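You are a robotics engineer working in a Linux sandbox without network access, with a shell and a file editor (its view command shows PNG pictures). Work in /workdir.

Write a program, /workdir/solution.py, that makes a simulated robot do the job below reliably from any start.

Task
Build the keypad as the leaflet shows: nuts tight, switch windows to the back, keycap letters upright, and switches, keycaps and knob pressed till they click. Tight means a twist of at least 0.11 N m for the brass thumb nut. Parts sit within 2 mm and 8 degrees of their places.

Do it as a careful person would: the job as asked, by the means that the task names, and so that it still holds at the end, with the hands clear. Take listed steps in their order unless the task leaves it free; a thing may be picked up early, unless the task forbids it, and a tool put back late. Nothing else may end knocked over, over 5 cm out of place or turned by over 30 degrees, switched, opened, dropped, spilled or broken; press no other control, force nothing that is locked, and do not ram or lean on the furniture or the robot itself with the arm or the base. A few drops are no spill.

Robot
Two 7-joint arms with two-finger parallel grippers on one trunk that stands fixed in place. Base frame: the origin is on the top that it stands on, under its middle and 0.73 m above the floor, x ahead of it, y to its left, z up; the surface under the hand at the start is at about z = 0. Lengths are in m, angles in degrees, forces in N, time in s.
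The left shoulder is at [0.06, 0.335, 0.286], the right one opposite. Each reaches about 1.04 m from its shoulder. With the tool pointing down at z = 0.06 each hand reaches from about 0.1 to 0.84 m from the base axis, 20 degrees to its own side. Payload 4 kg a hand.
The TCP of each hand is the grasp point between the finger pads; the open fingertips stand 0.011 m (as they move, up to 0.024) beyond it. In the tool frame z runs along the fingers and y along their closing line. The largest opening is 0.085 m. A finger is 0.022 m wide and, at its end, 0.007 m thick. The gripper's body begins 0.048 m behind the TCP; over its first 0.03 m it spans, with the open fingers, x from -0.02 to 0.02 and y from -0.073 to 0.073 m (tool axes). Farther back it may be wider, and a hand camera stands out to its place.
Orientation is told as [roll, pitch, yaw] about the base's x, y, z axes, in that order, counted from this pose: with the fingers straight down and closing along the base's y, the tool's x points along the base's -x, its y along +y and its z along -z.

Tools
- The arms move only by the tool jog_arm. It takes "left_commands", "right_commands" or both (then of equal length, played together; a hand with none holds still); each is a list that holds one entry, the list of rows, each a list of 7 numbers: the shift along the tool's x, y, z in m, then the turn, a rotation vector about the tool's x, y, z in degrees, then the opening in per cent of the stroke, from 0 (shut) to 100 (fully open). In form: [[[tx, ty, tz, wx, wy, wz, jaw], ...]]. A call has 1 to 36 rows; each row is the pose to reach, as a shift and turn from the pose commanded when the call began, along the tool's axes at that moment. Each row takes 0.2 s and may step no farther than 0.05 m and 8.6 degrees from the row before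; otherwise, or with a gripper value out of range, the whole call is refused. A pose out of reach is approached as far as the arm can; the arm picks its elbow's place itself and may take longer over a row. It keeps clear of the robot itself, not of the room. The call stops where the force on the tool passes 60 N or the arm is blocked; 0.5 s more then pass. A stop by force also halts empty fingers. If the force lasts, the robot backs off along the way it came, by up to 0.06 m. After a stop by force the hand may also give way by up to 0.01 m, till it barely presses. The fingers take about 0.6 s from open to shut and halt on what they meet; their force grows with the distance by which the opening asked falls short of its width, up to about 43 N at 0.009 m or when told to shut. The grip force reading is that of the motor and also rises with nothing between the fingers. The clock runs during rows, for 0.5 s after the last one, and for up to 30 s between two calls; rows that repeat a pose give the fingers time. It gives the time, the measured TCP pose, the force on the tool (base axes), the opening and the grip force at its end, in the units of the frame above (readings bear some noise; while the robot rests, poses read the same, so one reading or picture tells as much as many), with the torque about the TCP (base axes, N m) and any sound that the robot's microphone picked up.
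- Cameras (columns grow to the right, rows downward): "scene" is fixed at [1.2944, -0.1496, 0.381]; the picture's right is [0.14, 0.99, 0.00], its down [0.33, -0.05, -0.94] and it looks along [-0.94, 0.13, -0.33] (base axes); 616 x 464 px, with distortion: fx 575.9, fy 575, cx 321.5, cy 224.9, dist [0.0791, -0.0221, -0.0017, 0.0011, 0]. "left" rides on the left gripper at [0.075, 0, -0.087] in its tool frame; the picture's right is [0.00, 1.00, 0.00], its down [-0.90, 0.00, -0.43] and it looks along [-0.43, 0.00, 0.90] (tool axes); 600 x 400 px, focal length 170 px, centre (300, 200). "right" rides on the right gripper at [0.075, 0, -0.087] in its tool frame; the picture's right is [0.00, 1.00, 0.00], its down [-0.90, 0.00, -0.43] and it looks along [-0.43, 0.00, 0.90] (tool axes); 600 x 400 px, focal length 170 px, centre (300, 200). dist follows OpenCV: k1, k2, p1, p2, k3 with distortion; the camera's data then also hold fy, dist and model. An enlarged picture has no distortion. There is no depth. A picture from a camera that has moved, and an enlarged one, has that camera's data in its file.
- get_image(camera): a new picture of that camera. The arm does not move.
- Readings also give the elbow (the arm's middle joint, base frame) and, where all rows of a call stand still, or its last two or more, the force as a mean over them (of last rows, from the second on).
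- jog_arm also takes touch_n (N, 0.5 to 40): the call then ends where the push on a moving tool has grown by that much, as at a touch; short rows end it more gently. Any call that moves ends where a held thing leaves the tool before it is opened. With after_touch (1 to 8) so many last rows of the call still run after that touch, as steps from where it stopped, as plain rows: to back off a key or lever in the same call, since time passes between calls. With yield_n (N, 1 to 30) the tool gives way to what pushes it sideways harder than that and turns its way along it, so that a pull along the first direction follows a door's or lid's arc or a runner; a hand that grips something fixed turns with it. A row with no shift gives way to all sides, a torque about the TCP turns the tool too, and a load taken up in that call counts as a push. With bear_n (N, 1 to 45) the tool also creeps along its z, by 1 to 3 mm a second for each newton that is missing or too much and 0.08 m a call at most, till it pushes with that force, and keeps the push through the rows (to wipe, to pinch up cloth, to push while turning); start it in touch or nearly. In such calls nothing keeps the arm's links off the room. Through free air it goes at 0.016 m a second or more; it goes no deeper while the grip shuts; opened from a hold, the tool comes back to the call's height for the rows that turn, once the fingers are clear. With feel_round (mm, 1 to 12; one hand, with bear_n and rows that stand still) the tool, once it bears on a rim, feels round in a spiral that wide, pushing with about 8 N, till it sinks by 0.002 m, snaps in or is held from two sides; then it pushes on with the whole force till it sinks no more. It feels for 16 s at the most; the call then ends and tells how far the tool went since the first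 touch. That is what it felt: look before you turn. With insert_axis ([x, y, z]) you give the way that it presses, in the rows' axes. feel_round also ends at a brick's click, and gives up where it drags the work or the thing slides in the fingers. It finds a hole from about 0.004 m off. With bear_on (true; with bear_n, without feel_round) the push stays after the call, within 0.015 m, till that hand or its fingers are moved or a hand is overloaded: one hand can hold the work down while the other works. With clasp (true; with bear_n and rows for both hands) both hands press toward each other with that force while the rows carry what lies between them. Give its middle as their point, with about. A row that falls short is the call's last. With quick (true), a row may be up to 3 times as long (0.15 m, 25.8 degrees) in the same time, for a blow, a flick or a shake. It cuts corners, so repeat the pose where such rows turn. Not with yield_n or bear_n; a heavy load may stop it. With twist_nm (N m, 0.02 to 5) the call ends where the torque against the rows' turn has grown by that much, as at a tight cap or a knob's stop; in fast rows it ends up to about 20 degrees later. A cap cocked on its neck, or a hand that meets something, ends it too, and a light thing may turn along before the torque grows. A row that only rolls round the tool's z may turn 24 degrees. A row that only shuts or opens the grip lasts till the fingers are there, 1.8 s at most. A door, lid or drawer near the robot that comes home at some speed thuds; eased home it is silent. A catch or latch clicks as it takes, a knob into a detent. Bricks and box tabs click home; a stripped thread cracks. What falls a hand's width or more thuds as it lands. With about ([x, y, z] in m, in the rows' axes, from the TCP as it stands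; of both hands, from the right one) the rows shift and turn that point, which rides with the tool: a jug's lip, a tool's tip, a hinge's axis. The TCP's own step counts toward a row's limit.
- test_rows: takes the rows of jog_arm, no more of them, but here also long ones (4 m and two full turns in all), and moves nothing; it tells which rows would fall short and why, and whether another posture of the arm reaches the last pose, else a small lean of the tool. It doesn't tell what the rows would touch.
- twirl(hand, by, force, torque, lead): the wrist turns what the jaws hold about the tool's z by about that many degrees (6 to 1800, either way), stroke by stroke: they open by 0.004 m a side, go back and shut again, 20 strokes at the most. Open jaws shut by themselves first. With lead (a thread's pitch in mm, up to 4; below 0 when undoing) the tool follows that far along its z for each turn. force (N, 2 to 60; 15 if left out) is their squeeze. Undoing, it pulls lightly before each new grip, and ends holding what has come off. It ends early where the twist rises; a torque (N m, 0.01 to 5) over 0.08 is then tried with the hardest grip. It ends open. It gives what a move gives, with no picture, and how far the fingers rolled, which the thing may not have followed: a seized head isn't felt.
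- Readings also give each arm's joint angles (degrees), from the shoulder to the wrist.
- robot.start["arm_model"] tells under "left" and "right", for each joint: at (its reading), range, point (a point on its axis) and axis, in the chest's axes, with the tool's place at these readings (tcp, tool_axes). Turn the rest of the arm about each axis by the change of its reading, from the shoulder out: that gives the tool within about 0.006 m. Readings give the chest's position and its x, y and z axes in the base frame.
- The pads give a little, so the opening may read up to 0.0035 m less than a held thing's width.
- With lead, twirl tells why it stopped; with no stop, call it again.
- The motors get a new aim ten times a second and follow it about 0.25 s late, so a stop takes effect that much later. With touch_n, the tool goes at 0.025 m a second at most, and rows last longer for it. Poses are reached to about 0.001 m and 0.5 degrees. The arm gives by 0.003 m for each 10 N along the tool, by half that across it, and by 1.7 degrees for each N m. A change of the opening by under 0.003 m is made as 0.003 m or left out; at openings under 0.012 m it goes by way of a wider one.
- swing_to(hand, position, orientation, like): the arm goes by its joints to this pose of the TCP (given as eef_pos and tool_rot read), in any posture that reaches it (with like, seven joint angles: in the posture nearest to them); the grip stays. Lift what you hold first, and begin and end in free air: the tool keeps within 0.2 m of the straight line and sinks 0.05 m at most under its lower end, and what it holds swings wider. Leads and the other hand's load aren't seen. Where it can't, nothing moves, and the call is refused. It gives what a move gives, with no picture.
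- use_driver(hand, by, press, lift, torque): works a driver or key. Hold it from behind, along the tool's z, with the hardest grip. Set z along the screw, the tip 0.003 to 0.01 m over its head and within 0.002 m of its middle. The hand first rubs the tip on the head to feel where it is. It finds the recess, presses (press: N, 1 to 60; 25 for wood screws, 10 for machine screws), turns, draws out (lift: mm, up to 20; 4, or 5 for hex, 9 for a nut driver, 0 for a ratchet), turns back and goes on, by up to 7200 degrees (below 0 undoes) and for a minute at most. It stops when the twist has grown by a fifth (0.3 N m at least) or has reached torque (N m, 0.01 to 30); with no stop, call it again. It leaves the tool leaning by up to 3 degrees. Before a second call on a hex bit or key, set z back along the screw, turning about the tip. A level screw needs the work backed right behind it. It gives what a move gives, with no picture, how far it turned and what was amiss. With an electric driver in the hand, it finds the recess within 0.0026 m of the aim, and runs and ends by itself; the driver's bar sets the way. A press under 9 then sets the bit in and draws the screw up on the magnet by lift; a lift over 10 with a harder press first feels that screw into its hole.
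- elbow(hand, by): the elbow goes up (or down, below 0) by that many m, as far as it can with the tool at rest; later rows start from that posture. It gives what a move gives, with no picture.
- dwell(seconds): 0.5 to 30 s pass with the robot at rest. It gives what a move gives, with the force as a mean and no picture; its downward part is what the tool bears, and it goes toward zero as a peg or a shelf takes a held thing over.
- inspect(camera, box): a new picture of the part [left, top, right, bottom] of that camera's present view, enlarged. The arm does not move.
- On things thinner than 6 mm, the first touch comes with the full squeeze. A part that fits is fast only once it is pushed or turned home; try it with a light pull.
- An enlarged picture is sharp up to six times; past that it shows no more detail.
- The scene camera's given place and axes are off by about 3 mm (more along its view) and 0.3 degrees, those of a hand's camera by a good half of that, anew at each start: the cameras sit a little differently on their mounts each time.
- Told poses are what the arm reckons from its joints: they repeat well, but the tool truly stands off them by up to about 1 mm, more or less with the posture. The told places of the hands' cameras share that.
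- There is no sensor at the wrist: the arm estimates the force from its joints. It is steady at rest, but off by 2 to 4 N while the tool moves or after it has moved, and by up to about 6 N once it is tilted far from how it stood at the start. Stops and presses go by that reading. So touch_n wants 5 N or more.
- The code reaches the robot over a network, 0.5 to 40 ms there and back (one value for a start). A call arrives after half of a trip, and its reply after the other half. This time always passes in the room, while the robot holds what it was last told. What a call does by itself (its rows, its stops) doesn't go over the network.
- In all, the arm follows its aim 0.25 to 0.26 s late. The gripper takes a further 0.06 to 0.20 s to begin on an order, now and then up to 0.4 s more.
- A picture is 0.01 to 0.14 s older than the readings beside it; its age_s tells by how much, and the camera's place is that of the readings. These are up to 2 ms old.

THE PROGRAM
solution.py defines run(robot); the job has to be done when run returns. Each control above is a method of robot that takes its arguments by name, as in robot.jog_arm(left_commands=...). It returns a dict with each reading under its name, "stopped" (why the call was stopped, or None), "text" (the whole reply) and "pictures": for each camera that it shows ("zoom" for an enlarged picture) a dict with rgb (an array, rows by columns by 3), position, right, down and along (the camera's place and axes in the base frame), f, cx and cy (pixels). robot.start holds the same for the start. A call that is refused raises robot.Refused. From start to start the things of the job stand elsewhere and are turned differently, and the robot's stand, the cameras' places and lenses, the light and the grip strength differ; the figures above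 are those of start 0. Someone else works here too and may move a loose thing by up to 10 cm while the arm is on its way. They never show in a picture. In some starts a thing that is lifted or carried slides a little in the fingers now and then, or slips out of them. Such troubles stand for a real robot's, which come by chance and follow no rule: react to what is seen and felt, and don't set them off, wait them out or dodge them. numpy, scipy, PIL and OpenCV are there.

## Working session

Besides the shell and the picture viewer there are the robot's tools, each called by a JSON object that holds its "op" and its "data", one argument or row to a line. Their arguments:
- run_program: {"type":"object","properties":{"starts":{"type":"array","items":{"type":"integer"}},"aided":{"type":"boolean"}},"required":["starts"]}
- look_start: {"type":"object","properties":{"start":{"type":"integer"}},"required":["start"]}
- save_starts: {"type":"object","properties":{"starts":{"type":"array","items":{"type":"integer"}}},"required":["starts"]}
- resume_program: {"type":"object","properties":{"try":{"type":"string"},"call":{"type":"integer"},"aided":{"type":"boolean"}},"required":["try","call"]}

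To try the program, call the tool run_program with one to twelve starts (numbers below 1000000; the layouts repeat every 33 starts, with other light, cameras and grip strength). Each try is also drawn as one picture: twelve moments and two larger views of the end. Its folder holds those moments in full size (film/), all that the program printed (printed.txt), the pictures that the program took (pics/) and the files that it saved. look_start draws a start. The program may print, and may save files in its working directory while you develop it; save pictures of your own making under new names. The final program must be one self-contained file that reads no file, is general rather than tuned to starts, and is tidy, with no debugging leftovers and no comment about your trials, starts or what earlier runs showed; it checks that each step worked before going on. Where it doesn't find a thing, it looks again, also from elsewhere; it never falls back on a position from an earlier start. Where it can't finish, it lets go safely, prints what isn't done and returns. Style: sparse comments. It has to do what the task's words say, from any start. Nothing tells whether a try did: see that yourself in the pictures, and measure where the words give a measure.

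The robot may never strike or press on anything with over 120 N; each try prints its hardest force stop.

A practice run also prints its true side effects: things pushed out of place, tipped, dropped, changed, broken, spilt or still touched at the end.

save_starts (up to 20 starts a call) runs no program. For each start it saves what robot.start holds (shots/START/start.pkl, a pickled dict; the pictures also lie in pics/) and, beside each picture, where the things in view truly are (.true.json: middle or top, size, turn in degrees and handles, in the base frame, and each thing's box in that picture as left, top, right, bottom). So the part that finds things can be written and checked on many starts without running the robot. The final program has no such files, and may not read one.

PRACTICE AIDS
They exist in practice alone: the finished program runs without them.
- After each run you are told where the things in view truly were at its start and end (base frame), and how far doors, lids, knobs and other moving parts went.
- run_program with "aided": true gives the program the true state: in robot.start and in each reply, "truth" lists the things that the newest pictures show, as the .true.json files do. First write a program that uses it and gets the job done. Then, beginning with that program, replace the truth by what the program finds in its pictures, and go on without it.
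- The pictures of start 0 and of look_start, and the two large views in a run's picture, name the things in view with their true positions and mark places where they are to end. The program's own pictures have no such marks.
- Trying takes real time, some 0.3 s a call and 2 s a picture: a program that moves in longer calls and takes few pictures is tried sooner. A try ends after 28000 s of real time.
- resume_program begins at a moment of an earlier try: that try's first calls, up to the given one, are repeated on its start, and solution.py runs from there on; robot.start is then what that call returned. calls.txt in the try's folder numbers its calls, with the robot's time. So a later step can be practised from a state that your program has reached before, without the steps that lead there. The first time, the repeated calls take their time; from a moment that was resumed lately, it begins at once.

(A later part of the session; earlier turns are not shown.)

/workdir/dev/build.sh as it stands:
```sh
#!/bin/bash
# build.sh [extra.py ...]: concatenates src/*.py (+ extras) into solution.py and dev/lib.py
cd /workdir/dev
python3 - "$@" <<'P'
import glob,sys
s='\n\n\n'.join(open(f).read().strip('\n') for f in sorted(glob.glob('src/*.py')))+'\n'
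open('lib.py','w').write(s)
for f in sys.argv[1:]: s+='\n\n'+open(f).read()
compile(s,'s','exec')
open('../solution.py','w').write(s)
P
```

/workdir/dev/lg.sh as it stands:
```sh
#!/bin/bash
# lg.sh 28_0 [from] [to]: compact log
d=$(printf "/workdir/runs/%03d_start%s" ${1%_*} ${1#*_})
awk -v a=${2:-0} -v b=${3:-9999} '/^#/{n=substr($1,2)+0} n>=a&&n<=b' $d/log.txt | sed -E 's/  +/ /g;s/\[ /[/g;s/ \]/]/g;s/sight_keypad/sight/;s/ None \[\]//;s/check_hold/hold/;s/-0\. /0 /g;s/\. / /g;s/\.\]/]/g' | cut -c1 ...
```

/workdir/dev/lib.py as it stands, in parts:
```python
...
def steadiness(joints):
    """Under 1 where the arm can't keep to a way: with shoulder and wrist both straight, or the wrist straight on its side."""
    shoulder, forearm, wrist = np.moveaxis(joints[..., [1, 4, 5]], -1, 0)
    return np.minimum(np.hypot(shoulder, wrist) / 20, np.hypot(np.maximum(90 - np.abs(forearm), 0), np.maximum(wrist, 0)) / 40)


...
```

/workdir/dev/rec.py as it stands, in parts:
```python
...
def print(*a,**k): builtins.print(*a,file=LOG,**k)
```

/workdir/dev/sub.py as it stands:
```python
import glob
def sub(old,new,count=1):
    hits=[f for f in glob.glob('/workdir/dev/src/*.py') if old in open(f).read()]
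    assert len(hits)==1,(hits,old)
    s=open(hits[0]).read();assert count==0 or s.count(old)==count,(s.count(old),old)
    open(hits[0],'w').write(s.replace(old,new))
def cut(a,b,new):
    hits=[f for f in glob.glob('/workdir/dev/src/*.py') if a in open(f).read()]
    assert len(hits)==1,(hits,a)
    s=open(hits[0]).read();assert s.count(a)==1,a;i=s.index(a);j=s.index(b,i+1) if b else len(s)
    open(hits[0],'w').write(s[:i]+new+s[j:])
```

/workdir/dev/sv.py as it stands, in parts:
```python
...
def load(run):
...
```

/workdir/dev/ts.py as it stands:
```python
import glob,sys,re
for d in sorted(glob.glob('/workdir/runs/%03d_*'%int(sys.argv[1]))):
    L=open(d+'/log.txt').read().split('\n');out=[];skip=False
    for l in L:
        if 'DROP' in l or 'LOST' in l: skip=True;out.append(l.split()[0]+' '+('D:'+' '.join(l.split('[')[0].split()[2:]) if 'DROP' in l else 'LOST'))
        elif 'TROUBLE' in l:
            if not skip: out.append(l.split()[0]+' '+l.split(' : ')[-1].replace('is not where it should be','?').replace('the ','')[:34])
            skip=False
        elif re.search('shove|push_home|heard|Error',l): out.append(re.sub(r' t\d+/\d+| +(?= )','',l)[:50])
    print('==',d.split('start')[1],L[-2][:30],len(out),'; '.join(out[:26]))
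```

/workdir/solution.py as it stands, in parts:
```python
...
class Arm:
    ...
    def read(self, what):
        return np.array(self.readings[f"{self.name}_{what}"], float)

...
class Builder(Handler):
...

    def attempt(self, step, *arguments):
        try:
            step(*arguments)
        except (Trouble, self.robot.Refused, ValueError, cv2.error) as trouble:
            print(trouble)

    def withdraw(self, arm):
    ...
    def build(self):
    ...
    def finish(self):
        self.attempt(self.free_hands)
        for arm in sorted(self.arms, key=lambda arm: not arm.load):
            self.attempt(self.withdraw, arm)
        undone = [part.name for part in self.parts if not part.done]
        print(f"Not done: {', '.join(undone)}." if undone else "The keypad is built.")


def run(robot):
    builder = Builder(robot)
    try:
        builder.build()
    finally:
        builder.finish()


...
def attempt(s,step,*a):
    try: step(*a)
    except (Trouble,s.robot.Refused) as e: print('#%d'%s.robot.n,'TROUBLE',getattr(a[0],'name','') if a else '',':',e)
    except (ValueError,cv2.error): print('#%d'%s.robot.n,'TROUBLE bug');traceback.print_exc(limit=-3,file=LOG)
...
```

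{"op": "run_program", "data": {
  "starts": [257,260,236,237,268,269,270,271,272,274]
}}

```text
start 257: the program ran to its end; ended at 1121 s after 736 calls; force stops 0; side effects: none; picture: runs/060_start257/film.png
truly, at the start (base frame, m): keypad base middle [0.231, -0.013, 0.016], turned -34.0 degrees; keypad circuit board middle [0.142, 0.175, 0.01], turned 25.0 degrees; switch plate middle [0.351, 0.192, 0.019], turned -102.0 degrees; brass thumb nut middle [0.219, 0.356, 0.006], turned -1.0 degrees; brass thumb nut middle [0.458, 0.221, 0.006], turned -180.0 degrees; yellow key switch middle [0.369, 0.073, 0.009], turned 96.0 degrees; red key switch middle [0.42, -0.319, 0.009], turned 77.0 degrees; green key switch middle [0.4, -0.007, 0.009], turned -19.0 degrees; blue key switch middle [0.268, -0.115, 0.008], turned -174.0 degrees; purple key switch middle [0.267, -0.442, 0.009], turned 103.0 degrees; red keycap middle [0.428, -0.24, 0.005], turned 111.0 degrees; green keycap middle [0.361, -0.404, 0.005], turned -98.0 degrees; blue keycap middle [0.207, -0.192, 0.005], turned 10.0 degrees; purple keycap middle [0.283, -0.217, 0.019], turned 129.0 degrees; volume knob middle [0.188, 0.312, 0.008], turned 169.0 degrees; keypad leaflet middle [0.582, -0.071, 0.133], turned -86.0 degrees
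truly, at the end (base frame, m): keypad base middle [0.327, 0.004, 0.016], turned -66.0 degrees; keypad circuit board middle [0.328, 0.004, 0.024], turned -66.0 degrees; switch plate middle [0.327, 0.004, 0.018], turned -66.0 degrees; brass thumb nut middle [0.367, -0.064, 0.027], turned -138.0 degrees; brass thumb nut middle [0.303, 0.078, 0.027], turned 154.0 degrees; yellow key switch middle [0.32, -0.002, 0.022], turned -66.0 degrees; red key switch middle [0.337, 0.006, 0.022], turned -66.0 degrees; green key switch middle [0.312, 0.016, 0.022], turned -66.0 degrees; yellow keycap middle [0.32, -0.002, 0.033], turned -66.0 degrees; red keycap middle [0.337, 0.006, 0.033], turned -66.0 degrees; green keycap middle [0.312, 0.016, 0.033], turned -66.0 degrees; blue keycap middle [0.327, -0.019, 0.033], turned -66.0 degrees; purple keycap middle [0.34, -0.048, 0.033], turned -66.0 degrees; volume knob middle [0.309, 0.046, 0.031], turned 130.0 degrees; board rest middle [0.313, 0.213, 0.008], turned -102.0 degrees; keypad leaflet middle [0.582, -0.071, 0.133], turned -86.0 degrees
NOT DONE []

start 260: the program ran to its end; ended at 1247 s after 863 calls; force stops 0; side effects: none; picture: runs/060_start260/film.png
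truly, at the start (base frame, m): keypad base middle [0.596, 0.008, 0.016], turned -97.0 degrees; keypad circuit board middle [0.761, 0.248, 0.02], turned -89.0 degrees; switch plate middle [0.792, 0.031, 0.019], turned 167.0 degrees; brass thumb nut middle [0.792, -0.102, 0.006], turned 87.0 degrees; brass thumb nut middle [0.601, 0.169, 0.006], turned 33.0 degrees; yellow key switch middle [0.216, 0.062, 0.009], turned -164.0 degrees; red key switch middle [0.44, 0.122, 0.009], turned 150.0 degrees; green key switch middle [0.58, 0.181, 0.008], turned -175.0 degrees; blue key switch middle [0.501, 0.061, 0.008], turned 34.0 degrees; purple key switch middle [0.519, -0.059, 0.009], turned -96.0 degrees; yellow keycap middle [0.333, 0.24, 0.005], turned -164.0 degrees; red keycap middle [0.526, 0.064, 0.005], turned -48.0 degrees; green keycap middle [0.344, -0.115, 0.005], turned 142.0 degrees; blue keycap middle [0.239, -0.186, 0.005], turned -80.0 degrees; purple keycap middle [0.381, -0.03, 0.019], turned -41.0 degrees; keypad leaflet middle [0.495, -0.265, 0.133], turned 175.0 degrees
truly, at the end (base frame, m): keypad base middle [0.604, 0.027, 0.016], turned -112.0 degrees; keypad circuit board middle [0.604, 0.027, 0.024], turned -112.0 degrees; switch plate middle [0.604, 0.028, 0.018], turned -112.0 degrees; brass thumb nut middle [0.641, 0.096, 0.027], turned 67.0 degrees; brass thumb nut middle [0.582, -0.048, 0.027], turned 0.0 degrees; red key switch middle [0.612, 0.022, 0.022], turned -112.0 degrees; green key switch middle [0.602, 0.047, 0.022], turned -112.0 degrees; blue key switch middle [0.587, 0.012, 0.022], turned -112.0 degrees; purple key switch middle [0.575, -0.018, 0.022], turned -112.0 degrees; yellow keycap middle [0.595, 0.029, 0.033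], turned -112.0 degrees; red keycap middle [0.612, 0.022, 0.033], turned -112.0 degrees; green keycap middle [0.602, 0.047, 0.033], turned -112.0 degrees; blue keycap middle [0.587, 0.012, 0.033], turned -112.0 degrees; purple keycap middle [0.575, -0.018, 0.033], turned -112.0 degrees; volume knob middle [0.622, 0.07, 0.031], turned 9.0 degrees; board rest middle [0.814, 0.069, 0.008], turned 167.0 degrees
NOT DONE []

start 236: the program ran to its end; ended at 1099 s after 742 calls; force stops 0; side effects: none; picture: runs/060_start236/film.png
truly, at the start (base frame, m): keypad base middle [0.207, -0.155, 0.016], turned 16.0 degrees; keypad circuit board middle [0.202, 0.175, 0.01], turned 101.0 degrees; switch plate middle [0.418, 0.152, 0.019], turned -85.0 degrees; brass thumb nut middle [0.071, 0.162, 0.006], turned -151.0 degrees; brass thumb nut middle [0.258, 0.039, 0.006], turned 93.0 degrees; yellow key switch middle [0.425, -0.297, 0.009], turned 129.0 degrees; red key switch middle [0.433, -0.372, 0.009], turned -88.0 degrees; green key switch middle [0.256, -0.525, 0.009], turned -46.0 degrees; blue key switch middle [0.435, -0.261, 0.009], turned -166.0 degrees; purple key switch middle [0.409, -0.458, 0.009], turned -121.0 degrees; yellow keycap middle [0.148, -0.376, 0.005], turned 121.0 degrees; red keycap middle [0.312, -0.212, 0.005], turned 57.0 degrees; green keycap middle [0.374, -0.123, 0.005], turned -40.0 degrees; blue keycap middle [0.299, -0.56, 0.005], turned 134.0 degrees; purple keycap middle [0.369, -0.363, 0.005], turned -121.0 degrees; volume knob middle [0.316, -0.029, 0.008], turned 168.0 degrees
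truly, at the end (base frame, m): keypad base middle [0.381, 0.009, 0.016], turned 112.0 degrees; keypad circuit board middle [0.381, 0.008, 0.024], turned 112.0 degrees; switch plate middle [0.381, 0.009, 0.018], turned 113.0 degrees; brass thumb nut middle [0.344, 0.078, 0.027], turned 151.0 degrees; brass thumb nut middle [0.403, -0.066, 0.027], turned 51.0 degrees; yellow key switch middle [0.389, 0.015, 0.022], turned 113.0 degrees; red key switch middle [0.372, 0.007, 0.022], turned 112.0 degrees; green key switch middle [0.396, -0.003, 0.022], turned 113.0 degrees; blue key switch middle [0.382, 0.032, 0.022], turned 112.0 degrees; purple key switch middle [0.37, 0.062, 0.022], turned 112.0 degrees; yellow keycap middle [0.389, 0.015, 0.033], turned 112.0 degrees; red keycap middle [0.372, 0.007, 0.033], turned 113.0 degrees; green keycap middle [0.396, -0.003, 0.033], turned 112.0 degrees; blue keycap middle [0.382, 0.032, 0.033], turned 112.0 degrees; purple keycap middle [0.37, 0.062, 0.033], turned 113.0 degrees; volume knob middle [0.399, -0.034, 0.031], turned 159.0 degrees
NOT DONE []

start 237: the program ran to its end; ended at 1191 s after 805 calls; force stops 0; side effects: none; picture: runs/060_start237/film.png
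truly, at the start (base frame, m): keypad base middle [0.24, 0.149, 0.016], turned 165.0 degrees; keypad circuit board middle [0.284, 0.342, 0.01], turned -82.0 degrees; switch plate middle [0.428, 0.339, 0.019], turned -81.0 degrees; brass thumb nut middle [0.089, 0.187, 0.006], turned 84.0 degrees; brass thumb nut middle [0.428, 0.148, 0.006], turned -151.0 degrees; yellow key switch middle [0.452, 0.036, 0.009], turned -29.0 degrees; red key switch middle [0.184, -0.312, 0.009], turned 8.0 degrees; green key switch middle [0.316, 0.028, 0.009], turned 62.0 degrees; blue key switch middle [0.442, -0.219, 0.009], turned -8.0 degrees; purple key switch middle [0.425, 0.09, 0.009], turned 95.0 degrees; yellow keycap middle [0.106, 0.04, 0.005], turned -169.0 degrees; red keycap middle [0.453, -0.068, 0.005], turned 86.0 degrees; green keycap middle [0.151, 0.034, 0.005], turned 40.0 degrees; blue keycap middle [0.137, -0.105, 0.005], turned -20.0 degrees; purple keycap middle [0.226, -0.09, 0.005], turned 145.0 degrees; volume knob middle [0.103, 0.233, 0.008], turned 82.0 degrees
truly, at the end (base frame, m): keypad base middle [0.263, 0.132, 0.016], turned -163.0 degrees; keypad circuit board middle [0.263, 0.132, 0.024], turned -163.0 degrees; switch plate middle [0.262, 0.133, 0.018], turned -163.0 degrees; brass thumb nut middle [0.19, 0.102, 0.027], turned -6.0 degrees; brass thumb nut middle [0.34, 0.147, 0.027], turned -176.0 degrees; yellow key switch middle [0.258, 0.141, 0.022], turned -163.0 degrees; green key switch middle [0.276, 0.147, 0.022], turned -163.0 degrees; purple key switch middle [0.209, 0.126, 0.022], turned -163.0 degrees; yellow keycap middle [0.258, 0.141, 0.033], turned -163.0 degrees; red keycap middle [0.263, 0.123, 0.033], turned -163.0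 degrees; green keycap middle [0.276, 0.147, 0.033], turned -163.0 degrees; blue keycap middle [0.24, 0.136, 0.033], turned -163.0 degrees; purple keycap middle [0.209, 0.126, 0.033], turned -163.0 degrees; volume knob middle [0.307, 0.146, 0.031], turned 26.0 degrees; black parts block middle [0.291, -0.102, 0.007], turned -93.0 degrees; board rest middle [0.385, 0.345, 0.008], turned -81.0 degrees
NOT DONE []

start 268: the program ran to its end; ended at 1265 s after 837 calls; force stops 0; side effects: none; picture: runs/060_start268/film.png
truly, at the start (base frame, m): keypad base middle [0.213, -0.01, 0.016], turned -115.0 degrees; keypad circuit board middle [0.354, -0.053, 0.01], turned -83.0 degrees; switch plate middle [0.292, 0.264, 0.019], turned -107.0 degrees; brass thumb nut middle [0.093, 0.104, 0.006], turned -137.0 degrees; yellow key switch middle [0.113, 0.028, 0.007], turned -86.0 degrees; red key switch middle [0.208, -0.388, 0.007], turned 4.0 degrees; green key switch middle [0.422, -0.022, 0.009], turned 170.0 degrees; blue key switch middle [0.301, 0.083, 0.009], turned 179.0 degrees; purple key switch middle [0.319, -0.273, 0.009], turned -168.0 degrees; yellow keycap middle [0.133, -0.272, 0.005], turned 163.0 degrees; red keycap middle [0.153, -0.231, 0.005], turned 131.0 degrees; green keycap middle [0.298, -0.402, 0.005], turned -62.0 degrees; blue keycap middle [0.286, -0.289, 0.019], turned 75.0 degrees; purple keycap middle [0.118, -0.175, 0.005], turned -110.0 degrees; volume knob middle [0.436, 0.243, 0.008], turned 39.0 degrees; keypad leaflet middle [0.567, -0.033, 0.133], turned -90.0 degrees
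truly, at the end (base frame, m): keypad base middle [0.378, 0.16, 0.016], turned -86.0 degrees; keypad circuit board middle [0.378, 0.16, 0.024], turned -86.0 degrees; switch plate middle [0.378, 0.16, 0.018], turned -86.0 degrees; brass thumb nut middle [0.392, 0.083, 0.027], turned 133.0 degrees; brass thumb nut middle [0.38, 0.238, 0.027], turned 106.0 degrees; red key switch middle [0.388, 0.159, 0.022], turned -86.0 degrees; green key switch middle [0.367, 0.177, 0.022], turned -86.0 degrees; blue key switch middle [0.37, 0.139, 0.022], turned -86.0 degrees; purple key switch middle [0.372, 0.107, 0.022], turned -86.0 degrees; yellow keycap middle [0.369, 0.158, 0.033], turned -86.0 degrees; red keycap middle [0.388, 0.159, 0.033], turned -86.0 degrees; green keycap middle [0.367, 0.177, 0.033], turned -86.0 degrees; blue keycap middle [0.37, 0.139, 0.033], turned -86.0 degrees; purple keycap middle [0.372, 0.107, 0.033], turned -86.0 degrees; volume knob middle [0.375, 0.206, 0.031], turned 18.0 degrees; board rest middle [0.256, 0.289, 0.008], turned -107.0 degrees
NOT DONE []

start 269: the program ran to its end; ended at 1240 s after 818 calls; force stops 0; side effects: none; picture: runs/060_start269/film.png
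truly, at the start (base frame, m): keypad base middle [0.207, -0.155, 0.016], turned 16.0 degrees; keypad circuit board middle [0.202, 0.175, 0.01], turned 101.0 degrees; switch plate middle [0.418, 0.152, 0.019], turned -85.0 degrees; brass thumb nut middle [0.071, 0.162, 0.006], turned -151.0 degrees; brass thumb nut middle [0.258, 0.039, 0.006], turned 93.0 degrees; yellow key switch middle [0.425, -0.297, 0.009], turned 129.0 degrees; red key switch middle [0.433, -0.372, 0.009], turned -88.0 degrees; green key switch middle [0.256, -0.525, 0.009], turned -46.0 degrees; blue key switch middle [0.435, -0.261, 0.009], turned -166.0 degrees; purple key switch middle [0.409, -0.458, 0.009], turned -121.0 degrees; yellow keycap middle [0.148, -0.376, 0.005], turned 121.0 degrees; red keycap middle [0.312, -0.212, 0.005], turned 57.0 degrees; green keycap middle [0.374, -0.123, 0.005], turned -40.0 degrees; blue keycap middle [0.299, -0.56, 0.005], turned 134.0 degrees; purple keycap middle [0.369, -0.363, 0.005], turned -121.0 degrees; volume knob middle [0.316, -0.029, 0.008], turned 168.0 degrees
truly, at the end (base frame, m): keypad base middle [0.38, 0.007, 0.016], turned 115.0 degrees; keypad circuit board middle [0.38, 0.007, 0.024], turned 115.0 degrees; switch plate middle [0.38, 0.007, 0.018], turned 115.0 degrees; brass thumb nut middle [0.405, -0.067, 0.027], turned 139.0 degrees; brass thumb nut middle [0.34, 0.075, 0.027], turned 79.0 degrees; yellow key switch middle [0.388, 0.013, 0.022], turned 115.0 degrees; red key switch middle [0.371, 0.005, 0.022], turned 115.0 degrees; green key switch middle [0.396, -0.004, 0.022], turned 115.0 degrees; blue key switch middle [0.38, 0.03, 0.022], turned 115.0 degrees; purple key switch middle [0.367, 0.059, 0.022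], turned 115.0 degrees; yellow keycap middle [0.388, 0.013, 0.033], turned 115.0 degrees; red keycap middle [0.371, 0.005, 0.033], turned 115.0 degrees; green keycap middle [0.396, -0.004, 0.033], turned 115.0 degrees; blue keycap middle [0.38, 0.03, 0.033], turned 115.0 degrees; purple keycap middle [0.367, 0.059, 0.033], turned 115.0 degrees; volume knob middle [0.399, -0.034, 0.031], turned 149.0 degrees
NOT DONE []

start 270: the program ran to its end; ended at 1079 s after 739 calls; force stops 0; side effects: none; picture: runs/060_start270/film.png
truly, at the start (base frame, m): keypad base middle [0.24, 0.149, 0.016], turned 165.0 degrees; keypad circuit board middle [0.284, 0.342, 0.01], turned -82.0 degrees; switch plate middle [0.428, 0.339, 0.019], turned -81.0 degrees; brass thumb nut middle [0.428, 0.148, 0.006], turned -151.0 degrees; yellow key switch middle [0.452, 0.036, 0.009], turned -29.0 degrees; red key switch middle [0.184, -0.312, 0.009], turned 8.0 degrees; green key switch middle [0.316, 0.028, 0.009], turned 62.0 degrees; blue key switch middle [0.442, -0.219, 0.009], turned -8.0 degrees; purple key switch middle [0.425, 0.09, 0.009], turned 95.0 degrees; red keycap middle [0.453, -0.068, 0.005], turned 86.0 degrees; green keycap middle [0.151, 0.034, 0.005], turned 40.0 degrees; blue keycap middle [0.137, -0.105, 0.005], turned -20.0 degrees; purple keycap middle [0.226, -0.09, 0.005], turned 145.0 degrees; black parts block middle [0.291, -0.102, 0.007], turned -93.0 degrees; board rest middle [0.385, 0.345, 0.008], turned -81.0 degrees; keypad leaflet middle [0.605, 0.069, 0.133], turned -86.0 degrees
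truly, at the end (base frame, m): keypad base middle [0.277, 0.135, 0.016], turned -162.0 degrees; keypad circuit board middle [0.277, 0.136, 0.024], turned -162.0 degrees; switch plate middle [0.277, 0.135, 0.018], turned -162.0 degrees; brass thumb nut middle [0.354, 0.152, 0.027], turned 30.0 degrees; brass thumb nut middle [0.205, 0.104, 0.027], turned -124.0 degrees; yellow key switch middle [0.273, 0.144, 0.022], turned -162.0 degrees; red key switch middle [0.278, 0.126, 0.022], turned -162.0 degrees; green key switch middle [0.291, 0.15, 0.022], turned -162.0 degrees; purple key switch middle [0.224, 0.128, 0.022], turned -162.0 degrees; yellow keycap middle [0.273, 0.144, 0.033], turned -162.0 degrees; red keycap middle [0.278, 0.126, 0.033], turned -162.0 degrees; green keycap middle [0.291, 0.15, 0.033], turned -162.0 degrees; blue keycap middle [0.254, 0.138, 0.033], turned -162.0 degrees; purple keycap middle [0.224, 0.128, 0.033], turned -162.0 degrees; volume knob middle [0.321, 0.15, 0.031], turned 33.0 degrees; board rest middle [0.385, 0.345, 0.008], turned -81.0 degrees
NOT DONE []

start 271: the program ran to its end; ended at 1331 s after 889 calls; force stops 0; side effects: none; picture: runs/060_start271/film.png
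truly, at the start (base frame, m): keypad base middle [0.492, -0.061, 0.016], turned 4.0 degrees; keypad circuit board middle [0.234, -0.148, 0.01], turned -21.0 degrees; switch plate middle [0.211, 0.033, 0.019], turned 26.0 degrees; brass thumb nut middle [0.333, -0.052, 0.006], turned 109.0 degrees; brass thumb nut middle [0.465, 0.002, 0.006], turned -146.0 degrees; yellow key switch middle [0.817, 0.132, 0.009], turned 92.0 degrees; red key switch middle [0.653, 0.14, 0.009], turned 153.0 degrees; green key switch middle [0.876, -0.071, 0.009], turned -168.0 degrees; blue key switch middle [0.403, 0.132, 0.009], turned -83.0 degrees; purple key switch middle [0.524, 0.049, 0.009], turned 115.0 degrees; yellow keycap middle [0.459, 0.088, 0.005], turned 97.0 degrees; red keycap middle [0.658, -0.174, 0.005], turned -162.0 degrees; green keycap middle [0.569, 0.033, 0.005], turned 79.0 degrees; blue keycap middle [0.639, 0.072, 0.019], turned -49.0 degrees; purple keycap middle [0.687, 0.058, 0.019], turned 49.0 degrees; volume knob middle [0.488, -0.238, 0.008], turned 158.0 degrees
truly, at the end (base frame, m): keypad base middle [0.499, -0.061, 0.016], turned -4.0 degrees; keypad circuit board middle [0.499, -0.061, 0.024], turned -4.0 degrees; switch plate middle [0.499, -0.061, 0.018], turned -4.0 degrees; brass thumb nut middle [0.422, -0.047, 0.027], turned 97.0 degrees; brass thumb nut middle [0.578, -0.059, 0.027], turned 174.0 degrees; yellow key switch middle [0.5, -0.071, 0.022], turned -4.0 degrees; red key switch middle [0.502, -0.052, 0.022], turned -4.0 degrees; green key switch middle [0.481, -0.069, 0.022], turned -4.0 degrees; blue key switch middle [0.519, -0.072, 0.022], turned -4.0 degrees; purple key switch middle [0.551, -0.074, 0.022],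 turned -5.0 degrees; yellow keycap middle [0.5, -0.071, 0.033], turned -4.0 degrees; red keycap middle [0.502, -0.052, 0.033], turned -4.0 degrees; green keycap middle [0.481, -0.069, 0.033], turned -4.0 degrees; blue keycap middle [0.519, -0.072, 0.033], turned -4.0 degrees; purple keycap middle [0.551, -0.074, 0.033], turned -4.0 degrees; volume knob middle [0.454, -0.058, 0.031], turned -135.0 degrees
NOT DONE []

start 272: the program ran to its end; ended at 1003 s after 710 calls; force stops 0; side effects: none; picture: runs/060_start272/film.png
truly, at the start (base frame, m): keypad base middle [0.682, 0.178, 0.016], turned -36.0 degrees; keypad circuit board middle [0.694, 0.025, 0.01], turned 173.0 degrees; switch plate middle [0.9, -0.002, 0.019], turned -167.0 degrees; brass thumb nut middle [0.753, -0.038, 0.006], turned 166.0 degrees; brass thumb nut middle [0.532, -0.037, 0.006], turned 21.0 degrees; yellow key switch middle [0.175, -0.038, 0.009], turned -155.0 degrees; red key switch middle [0.516, 0.081, 0.009], turned -40.0 degrees; green key switch middle [0.355, -0.099, 0.009], turned -108.0 degrees; blue key switch middle [0.525, 0.117, 0.009], turned -72.0 degrees; purple key switch middle [0.495, 0.17, 0.009], turned 1.0 degrees; yellow keycap middle [0.563, 0.017, 0.005], turned 21.0 degrees; red keycap middle [0.286, -0.119, 0.005], turned 16.0 degrees; green keycap middle [0.66, -0.087, 0.005], turned -173.0 degrees; blue keycap middle [0.196, 0.066, 0.005], turned 154.0 degrees; purple keycap middle [0.435, 0.087, 0.005], turned 62.0 degrees; volume knob middle [0.611, -0.096, 0.008], turned -22.0 degrees
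truly, at the end (base frame, m): keypad base middle [0.336, 0.146, 0.016], turned 15.0 degrees; keypad circuit board middle [0.336, 0.146, 0.024], turned 15.0 degrees; switch plate middle [0.336, 0.145, 0.018], turned 15.0 degrees; brass thumb nut middle [0.259, 0.133, 0.027], turned 176.0 degrees; brass thumb nut middle [0.41, 0.174, 0.027], turned 44.0 degrees; red key switch middle [0.336, 0.155, 0.022], turned 15.0 degrees; green key switch middle [0.322, 0.132, 0.022], turned 15.0 degrees; blue key switch middle [0.359, 0.142, 0.022], turned 15.0 degrees; purple key switch middle [0.39, 0.15, 0.022], turned 15.0 degrees; yellow keycap middle [0.341, 0.137, 0.033], turned 15.0 degrees; red keycap middle [0.336, 0.155, 0.033], turned 15.0 degrees; green keycap middle [0.322, 0.132, 0.033], turned 15.0 degrees; blue keycap middle [0.359, 0.142, 0.033], turned 15.0 degrees; purple keycap middle [0.39, 0.15, 0.033], turned 15.0 degrees; volume knob middle [0.292, 0.134, 0.031], turned 19.0 degrees; black parts block middle [0.35, -0.005, 0.007], turned 180.0 degrees
NOT DONE []

start 274: the program ran to its end; ended at 1263 s after 868 calls; force stops 0; side effects: none; picture: runs/060_start274/film.png
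truly, at the start (base frame, m): keypad base middle [0.136, 0.148, 0.016], turned 26.0 degrees; keypad circuit board middle [0.422, 0.043, 0.01], turned 89.0 degrees; switch plate middle [0.284, 0.334, 0.019], turned -99.0 degrees; brass thumb nut middle [0.4, 0.24, 0.006], turned -48.0 degrees; brass thumb nut middle [0.363, 0.024, 0.006], turned -6.0 degrees; yellow key switch middle [0.235, -0.123, 0.009], turned 7.0 degrees; red key switch middle [0.229, -0.297, 0.009], turned 145.0 degrees; green key switch middle [0.228, -0.228, 0.009], turned -66.0 degrees; blue key switch middle [0.44, -0.096, 0.009], turned 149.0 degrees; purple key switch middle [0.474, 0.048, 0.009], turned -128.0 degrees; yellow keycap middle [0.084, -0.076, 0.005], turned -152.0 degrees; red keycap middle [0.154, -0.067, 0.005], turned -13.0 degrees; green keycap middle [0.318, 0.109, 0.005], turned 171.0 degrees; blue keycap middle [0.401, -0.141, 0.005], turned -126.0 degrees; purple keycap middle [0.076, 0.047, 0.005], turned 58.0 degrees; volume knob middle [0.384, 0.431, 0.008], turned -28.0 degrees
truly, at the end (base frame, m): keypad base middle [0.503, -0.24, 0.016], turned -21.0 degrees; keypad circuit board middle [0.504, -0.24, 0.024], turned -21.0 degrees; switch plate middle [0.504, -0.24, 0.018], turned -21.0 degrees; brass thumb nut middle [0.579, -0.26, 0.027], turned -165.0 degrees; brass thumb nut middle [0.433, -0.204, 0.027], turned 15.0 degrees; yellow key switch middle [0.502, -0.25, 0.022], turned -21.0 degrees; blue key switch middle [0.52, -0.256, 0.022], turned -21.0 degrees; purple key switch middle [0.55, -0.268, 0.022], turned -21.0 degrees; yellow keycap middle [0.502, -0.25, 0.033], turned -21.0 degrees; red keycap middle [0.509, -0.232, 0.033], turned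 -21.0 degrees; green keycap middle [0.484, -0.243, 0.033], turned -21.0 degrees; blue keycap middle [0.52, -0.256, 0.033], turned -21.0 degrees; purple keycap middle [0.55, -0.268, 0.033], turned -21.0 degrees; volume knob middle [0.461, -0.223, 0.031], turned -49.0 degrees; black parts block middle [0.305, -0.15, 0.007], turned -90.0 degrees; keypad leaflet middle [0.601, 0.07, 0.133], turned -89.0 degrees
NOT DONE []
```

```bash
cd /workdir/dev; python3 ts.py 60 2>&1 | cut -c1-260; cat sw.py | head -30
```

```text
== 236 The keypad is built. 0 
== 237 The keypad is built. 0 
== 257 The keypad is built. 0 
== 260 The keypad is built. 2 #342 keypad is not where it was; #385 green switch ?
== 268 The keypad is built. 1 #312 LOST
== 269 The keypad is built. 2 #270 push_home right nut True ; #652 red keycap ?
== 270 The keypad is built. 0 
== 271 The keypad is built. 6 #247 LOST; #350 LOST; #363 no hand can take green switch; #371 shove green switch [792.7 133.6 0.3] y-90 t30; #371 no hand can take green switch; #450 yellow switch ?
== 272 The keypad is built. 1 #395 LOST
== 274 The keypad is built. 4 #152 LOST; #174 LOST; #734 LOST; #824 LOST
import pickle,glob,numpy as np,collections
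np.set_printoptions(precision=0,suppress=True,linewidth=200)
rows=[]
for f in sorted(glob.glob('/workdir/runs/*/rec.pkl')):
    try: start,log,*_=pickle.load(open(f,'rb'))
    except Exception as e: continue
    last=start
    for i,(n,k,r) in enumerate(log,1):
        if n=='swing_to' and 'like' in k and i>1:
            h=k['hand'];o='left' if h=='right' else 'right'
            rows.append(dict(f=f[14:-8],i=i,h=h,q0=np.array(last[h+'_joint angles']),oq=np.array(last[o+'_joint angles']),k=k,like=np.array(k['like']),ref=r if isinstance(r,str) else None,
              **({} if isinstance(r,str) else dict(q1=np.array(r[h+'_joint angles']),dt=r['clock']-last['clock'],stopped=r['stopped'],text=[l for l in r['text'].split('\n') if not l.startswith(('left','right','chest','clock'))]))))
        if not isinstance(r,str) and 'left_joint angles' in r: last=r
pickle.dump(rows,open('swings.pkl','wb'))
print(len(rows),collections.Counter(r['ref'] and r['ref'][:150] for r in rows))
print(collections.Counter(str(r.get('stopped'))[:60] for r in rows))
ok=[r for r in rows if not r['ref']]
d=np.array([np.abs(r['q1']-r['like']).max() for r in ok]);print(np.histogram(d,[0,1,2,5,10,20,50,100,999]))
for r in ok:
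    if np.abs(r['q1']-r['like']).max()>10 and r['f']>'028': print(r['f'],r['i'],r['h'],r['q0'],r['like'],r['q1'],'%.1f'%r['dt'],str(r['stopped'])[:30])
```

```bash
cd /workdir/dev; python3 sw.py >/dev/null; python3 - <<'E'
import pickle,numpy as np
rows=[r for r in pickle.load(open('swings.pkl','rb')) if r['f']>'060']
print(len(rows),sum(bool(r['ref']) for r in rows),[r['stopped'] for r in rows if r.get('stopped')],max(np.abs(r['q1']-r['like']).max() for r in rows if not r['ref']))
E
W=130 bash lg.sh 60_260 300 400 | head -70
```

```text
1070 3 ['stopped (right hand): the held thing left the tool; the commanded pose is now the measured one', 'stopped (right hand): the held thing left the tool; the commanded pose is now the measured one'] 25.693358158289357
#301 t414/780 poke r c3.8 lean30 pitch30 tip[40 -47 8.9] 
#306 t419/784 sight [599.9 9.2 0] y-102 t0 ag0.93 d[1.4 0.1 0] r[0 0 0.3] 
#306 t419/784 height left nut 4.92 ag0.93 d[0.1 -0.2 2.6] r[-0.1 0.2 0.1] 
#312 t434/809 sight [599.9 10.5 0] y-103 t0 ag0.77 d[0 1.3 0] r[0 0 -0.7] 
#317 t446/832 sight [601 13.5 0] y-103 t0 ag0.90 d[1.1 3 0] r[0 0 -0.4] 
#322 t459/857 sight [602 16.2 0] y-104 t0 ag0.87 d[1 2.6 -0] r[0 0 -1.2] 
#327 t471/881 sight [602.9 18.7 0] y-105 t0 ag0.90 d[0.9 2.6 0] r[0 0 -0.8] 
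#332 t483/908 sight [604.1 21.7 0] y-106 t0 ag0.79 d[1.2 2.9 -0] r[0 0 -1.1] 
#337 t495/935 sight [605.8 26.2 0] y-108 t0 ag0.63 d[1.7 4.5 -0] r[0 0 -1.2] 
#342 t508/960 sight [605.8 26.2 0] y-108 t0 ag0.46 d[0.4 -0.4 0] r[0 0 -1.7] !! the keypad is not where it was 
#342 TROUBLE left nut : the keypad is not where it was
#351 t522/971 locate plate [606.7 25.7 16.3] y-109 t1 
#355 t533/980 poke r c1.1 lean15 pitch15 tip[72 -47 6.9] 
#360 t537/983 sight [606.9 25.5 0] y-109 t0 ag0.91 d[0.2 -0.2 0] r[0 0 -0.1] 
#360 t537/984 height left nut 0.56 ag0.88 d[0.1 0 -1.5] r[-0.1 0.1 -0.1] 
#364 twirl ['fingers rolled: 150.0', 'strokes: 2']
#367 t554/1013 sight [607.4 27.4 0] y-109 t0 ag0.84 d[0.4 1.9 0] r[0 0 0.3] 
#370 twirl ['fingers rolled: 48.0', 'strokes: 2', 'stopped: the twist at the wrist rose to the torque asked for']
#373 t570/1057 sight [603.3 27.6 0] y-112 t0 ag0.84 d[-4.1 0.3 0] r[0 0 -3.1] 
#378 t572/1076 sight [602.5 28 0] y-112 t0 ag0.75 d[-0.8 0.3 0] r[0 0 -0] 
#378 t572/1076 height left nut 1.46 ag0.91 d[0.6 0.2 -0.6] r[0 0 -0.3] 
#380 t578/1107 plan green switch r c8.0 lean44 pitch60 tip[-0.5 0 5.2] 
#385 t585/1112 review green switch None ag0.00 !! the green switch is not where it should be 
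#385 TROUBLE green switch : the green switch is not where it should be
#388 t589/1114 identify green keycap [344.1 -115.2 0] y142 t0 
#391 t593/1120 identify nothing green [0.78 0.17 0.01] 
#394 t598/1126 identify nothing green [0.8 0.34 0.01] 
#397 t603/1131 identify nothing green [0.79 0.27 0.01] 
#400 t609/1137 identify nothing green [0.79 0.22 0.01] 
```

View /workdir/runs/060_start271/film.png

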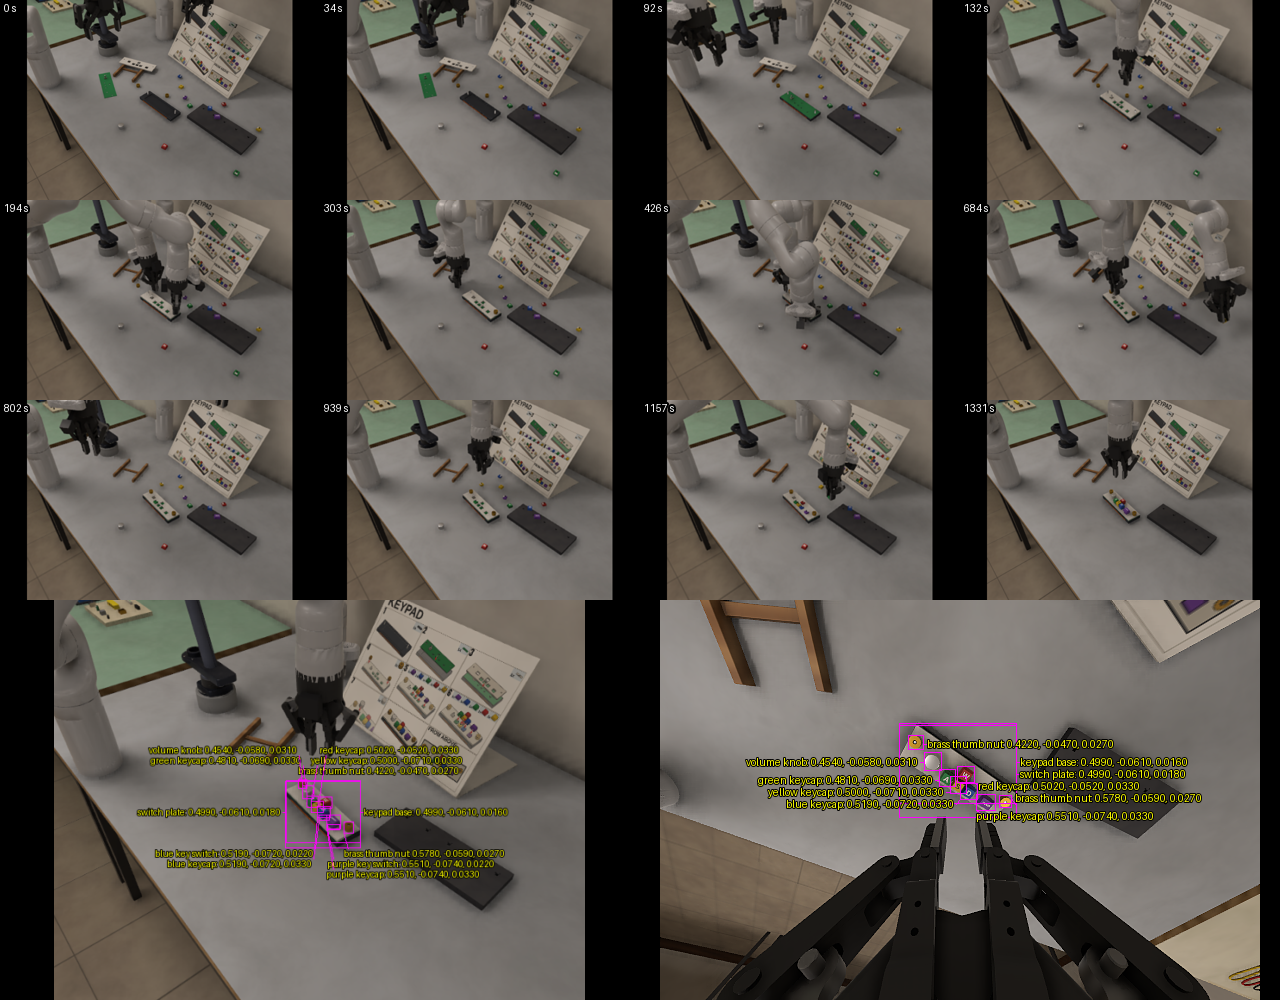

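```bash
cd /workdir/dev; python3 - <<'E'
import pickle,numpy as np
from lib import *
np.set_printoptions(precision=0,suppress=True,linewidth=200)
rows=[r for r in pickle.load(open('swings.pkl','rb')) if r['f']>'060']
for r in rows:
    if r['ref'] or np.abs(r['q1']-r['like']).max()>6:
        p=np.linspace(r['q0'],r['like'],40)
        print(r['f'],r['i'],r['h'],r['q0'],r['like'],r.get('q1'),'oq',r['oq'],'%.2f'%steadiness(p).min(),r['ref'] or r['stopped'])
E
```

```text
060_start236 3 left [ 54.  26.   5.  64.  -2.  91. 131.] [ 34.   0.   0.  95.   0.  85. 146.] [ 40.  -0.   6.  95.  -0.  85. 146.] oq [  48.   20.   91.   92.  -20.   89. -137.] 3.09 None
060_start236 5 right [  48.   20.   90.   92.  -20.   89. -137.] [ 34.   0.   0.  95.   0.  85. 146.] [ 46.  -0.  12.  95.   0.  85. 146.] oq [ 40.  -0.   6.  95.  -0.  85. 146.] 2.82 None
060_start236 59 right [ 64.  27.  69.  77. -25.  93.   2.] [ 0.  0.  0. 85.  0. 60.  2.] [ 7.  0.  7. 85.  0. 60.  1.] oq [ 64.  27.  69.  77. -25.  92.   1.] 2.70 None
060_start236 521 right [43. 36. -3. 98.  4. 48. 65.] [-25.   0.   0.  85.   0.  60.  65.] [-17.  -0.   8.  85.  -0.  60.  65.] oq [ 25.  28.  -0.  45.   0. 102. -35.] 2.46 None
060_start236 598 left [ 44.  49.   0.  99. -41.  73. -62.] [  17.   57.   -0.  136.  -93.   63. -165.] None oq [-23.   8.   2.  98.  -0.  74. -90.] 1.57 it found no way there; nothing moved
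060_start237 5 left [  10.   18.   35.   78.  -10.   87. -156.] [ 34.   0.   0.  95.   0.  85. 146.] [ 28.   0.  -6.  95.  -0.  85. 146.] oq [ 38.   0.   4.  95.   0.  85. 146.] 2.96 None
060_start237 59 left [ 64.  27.  69.  77. -25.  92.   1.] [ 0.  0.  0. 85.  0. 60.  1.] [ 7. -0.  7. 85. -0. 60.  2.] oq [ 64.  27.  69.  76. -25.  93.   2.] 2.70 None
060_start237 375 left [ 26.   8.   1.  98.  -0.  74. -76.] [ 34.   0.   0.  95.   0.  85. 146.] [ 25.   0.  -9.  95.   0.  85. 146.] oq [ 35.  -0.   1.  95.   0.  85. 146.] 2.91 None
060_start257 137 left [ 25.  14.   0. 122.   0.  44.  65.] [ 0.  0.  0. 85.  0. 60. 65.] [ 6. -0.  6. 85. -0. 60. 65.] oq [ 26.   8.   1.  98.   0.  74. -28.] 2.31 None
060_start260 3 right [ -1.  19. -40.  78.  12.  87. 142.] [ 34.   0.   0.  95.   0.  85. 146.] [ 26.   0.  -8.  95.   0.  85. 146.] oq [-16.  21. -41.  76.  14.  88. 156.] 2.92 None
060_start260 5 left [-16.  21. -41.  76.  14.  88. 156.] [ 34.   0.   0.  95.   0.  85. 146.] [ 26.   0.  -8.  95.   0.  85. 146.] oq [ 26.   0.  -8.  95.   0.  85. 146.] 2.90 None
060_start260 782 right [ 13.  28.   1.  45.  -1. 102. -53.] [ 34.   0.   0.  95.   0.  85. 146.] [ 27.   0.  -6.  95.  -0.  85. 146.] oq [ 28.   0.  -6.  95.   0.  85. 146.] 3.09 None
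060_start268 324 left [-26.   8.  -0.  98.   0.  74.  90.] [ 34.   0.   0.  95.   0.  85. 146.] [ 16.   0. -19.  94.   0.  85. 146.] oq [ 29.   0.  -6.  95.   0.  85. 146.] 2.92 None
060_start268 637 right [ 15.  22.  -1.  73.   1.  68. 108.] [-25.   0.   0.  85.   0.  60.  90.] [-18.  -0.   7.  85.  -0.  60.  90.] oq [ 5. -0.  5. 85. -0. 60. 56.] 2.70 None
060_start269 59 right [ 64.  27.  69.  77. -25.  93.   1.] [ 0.  0.  0. 85.  0. 60.  1.] [ 8. -0.  8. 85. -1. 60.  2.] oq [ 64.  27.  69.  77. -25.  92.   2.] 2.70 None
060_start269 267 left [ 27.   8.   2.  98.  -0.  74. -89.] [ 12.   0.   0.  85.   0.  60. -89.] [ 20.  -0.   8.  85.   0.  60. -90.] oq [ 28.  32.   3. 114. -27.  38. -62.] 2.70 None
060_start269 535 right [42. 36. -3. 98.  4. 47. 67.] [-25.   0.   0.  85.   0.  60.  67.] [-18.  -0.   7.  85.  -0.  60.  67.] oq [ 25.  28.   1.  45.  -1. 102. -35.] 2.45 None
060_start269 604 right [  47.   36.    0.   97.   -3.   46. -110.] [-25.   0.   0.  85.   0.  60. -90.] [-18.  -0.   7.  85.   0.  60. -90.] oq [14. -0.  3. 85. -0. 60. 20.] 2.46 None
060_start269 614 left [ 45.  49.   1.  97. -41.  73. -64.] [  18.   57.   -0.  132.  -93.   64. -169.] None oq [-18.  -0.   7.  85.   0.  60. -90.] 1.59 it found no way there; nothing moved
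060_start269 669 left [ 41.  34.  -1. 114. -37.  54. -39.] [  18.   58.   -0.  132.  -93.   64. -169.] None oq [ 10. -20.  -1. 100.  -1.  50. -57.] 1.56 it found no way there; nothing moved
060_start269 763 left [26.  8.  1. 98.  0. 74. 90.] [12.  0.  0. 85.  0. 60. 90.] [18. -0.  6. 85.  0. 60. 90.] oq [ 38.  29.  -1. 122.   1.  29.  40.] 2.70 None
060_start270 3 right [ 34.  15. -10.  79.   3.  86. 136.] [ 34.   0.   0.  95.   0.  85. 146.] [ 26.   0.  -8.  95.   0.  85. 146.] oq [  12.   26.   49.   70.  -19.   92. -147.] 3.06 None
060_start270 59 left [ 64.  27.  69.  77. -25.  92.   1.] [ 0.  0.  0. 85.  0. 60.  1.] [ 8.  0.  8. 85.  0. 60.  1.] oq [ 64.  27.  68.  76. -25.  93.   1.] 2.70 None
060_start270 375 left [ 26.   8.   1.  98.  -0.  74. -85.] [ 12.   0.   0.  85.   0.  60. -85.] [ 18.  -0.   6.  85.  -0.  60. -84.] oq [ 54.  36.  -0. 104.  -0.  40.   8.] 2.70 None
060_start271 3 left [-10.  13. -39.  85.   8.  85. 150.] [ 34.   0.   0.  95.   0.  85. 146.] [ 26.   0.  -8.  95.   0.  85. 146.] oq [-32.  21. -72.  86.  20.  87. 139.] 2.95 None
060_start271 5 right [-31.  21. -72.  86.  20.  87. 139.] [ 34.   0.   0.  95.   0.  85. 146.] [ 22.   0. -12.  95.   0.  85. 146.] oq [ 26.   0.  -8.  95.   0.  85. 146.] 2.80 None
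060_start271 144 left [30. -0.  5. 85.  0. 60. 57.] [ 0.  0.  0. 85.  0. 60. 57.] [17. -0. 17. 85. -0. 60. 57.] oq [ 32.  41.   0.  91.  -0.  48. -27.] 2.70 None
060_start271 349 left [25.  8.  0. 98.  0. 74. 34.] [ 0.  0.  0. 85.  0. 60. 34.] [11. -0. 11. 85. -0. 60. 35.] oq [ 18.  69.  -2.  38.   7.  43. -10.] 2.70 None
060_start271 350 right [ 18.  70.  -2.  38.   7.  43. -10.] [ 48.  54.  12.  63.   8.  57. -65.] [ 36.  61.   8.  52.   9.  47. -40.] oq [11. -0. 11. 85. -0. 60. 35.] 2.34 stopped (right hand): the held thing left the tool; the commanded pose is now the measured one
060_start272 3 right [-14.  16. -48.  84.  12.  86. 146.] [ 34.   0.   0.  95.   0.  85. 146.] [ 26.   0.  -8.  95.   0.  85. 146.] oq [ -8.  24. -38.  72.  14.  89. 153.] 2.90 None
060_start272 5 left [ -8.  24. -38.  72.  14.  89. 153.] [ 34.   0.   0.  95.   0.  85. 146.] [ 27.  -0.  -6.  95.  -0.  85. 146.] oq [ 26.   0.  -8.  95.   0.  85. 146.] 2.92 None
060_start272 302 left [ 13.   8.   2.  98.  -0.  74. -89.] [  0.   0.   0.  85.   0.  60. -89.] [  7.  -0.   7.  85.  -0.  60. -89.] oq [22. 68.  1. 35. -3. 68. 15.] 2.70 None
060_start274 152 right [71. 68. -1. 32.  1. 80. 10.] [ 31.   9. -17.  92.  15.  63.  66.] [ 40.  20. -14.  81.  18.  69.  54.] oq [-21.  -0.   4.  85.   0.  60.   1.] 2.46 stopped (right hand): the held thing left the tool; the commanded pose is now the measured one
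```

```bash
cd /workdir/dev; python3 - <<'E'
from sub import *
sub('''    def attempt(self, step, *arguments):
        try:
            step(*arguments)
        except (Trouble, self.robot.Refused, ValueError, cv2.error) as trouble:
''','''    def attempt(self, step, *arguments):
        """Whatever goes wrong in a step is told, and the work goes on from what is known."""
        try:
            step(*arguments)
        except Exception as trouble:
''')
sub('''    try:
        builder.build()
    finally:
        builder.finish()''','''    builder.build()
    builder.finish()''')
E
bash build.sh; grep -n "#" ../solution.py | grep -v -- "-----"; grep -nE "open\(|pickle|truth|imwrite|imread|print\(|sleep" ../solution.py; awk 'length>130' ../solution.py | wc -l; wc ../solution.py; python3 -m pyflakes ../solution.py 2>&1 | head; python3 - <<'E'
import ast,re
s=open('/workdir/solution.py').read();t=ast.parse(s)
names=[n.name for n in ast.walk(t) if isinstance(n,(ast.FunctionDef,ast.ClassDef))]+[x.id for n in t.body if isinstance(n,ast.Assign) for x in ast.walk(n.targets[0]) if isinstance(x,ast.Name)]
print([n for n in names if len(re.findall(r'\b'+n+r'\b',s))<2])
E
```

```text
176:# Where two paints meet, the earlier one is the cue for the edge.
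491:    # At yaw 0 the hand hides the board's long end from its camera.
501:        # The first nut may drag the plate round; about the right stud, the encoder in its window soon stops that.
744:            return 0, 0  # mere wood
1891:        # Some push is kept till the fingers are open, so that they don't pull the part back out.
2050:            print(trouble)
2084:        print(f"Not done: {', '.join(undone)}." if undone else "The keypad is built.")
3
  2090  13298 107357 ../solution.py
python3.13: No module named pyflakes
['run', 'on_level']
```

```bash
cd /workdir/dev; grep -n "on_level" -B2 -A6 src/*.py; awk 'length>128 {print FILENAME": "FNR": "$0}' src/*.py; grep -l on_level *.py
```

```text
src/20_fit.py-35-        return unit(np.concatenate([q, np.ones_like(q[..., :1])], -1) @ self.place[:3, :3].T)
src/20_fit.py-36-
src/20_fit.py:37:    def on_level(self, pixels, z):
src/20_fit.py-38-        ray = self.ray(pixels)
src/20_fit.py-39-        return self.place[:3, 3] + ray * (z - self.place[2, 3]) / np.minimum(ray[..., 2:], -1e-3)
src/20_fit.py-40-
src/20_fit.py-41-    def fill(self, image, points, value):
src/20_fit.py-42-        hull = cv2.convexHull(np.int32(np.clip(self.project(points), -4000, 4000) * 16))
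src/20_fit.py-43-        cv2.fillConvexPoly(image, hull, value, shift=4)
src/25_chart.py: 59:             pattern += [(0.3, sorted((side * 170, side * 205)), (-91, -78)), (-0.3, sorted((side * 220, side * 260)), (-95, -78))]
src/40_bench.py: 59:         nodes += [self.dice.normal(self.dice.choice([start, goal, *nodes[:12]]), self.dice.uniform(8, 30)) for _ in range(detours)]
src/45_survey.py: 141:                 guesses = [flat(*point[:2], level, yaw) @ rest for rest in (part.rests[:1] if upright else leaning + part.rests[1:])
src/50_handle.py: 228:             return 0 if poses[i, 2, 2] < 0.8 or straight(pose(poses[i, :3, 3] * (1, 1, 0)) @ turn(Z, heading(poses[i])), PLAY) else 2.5
lib.py
lib_new.py
```

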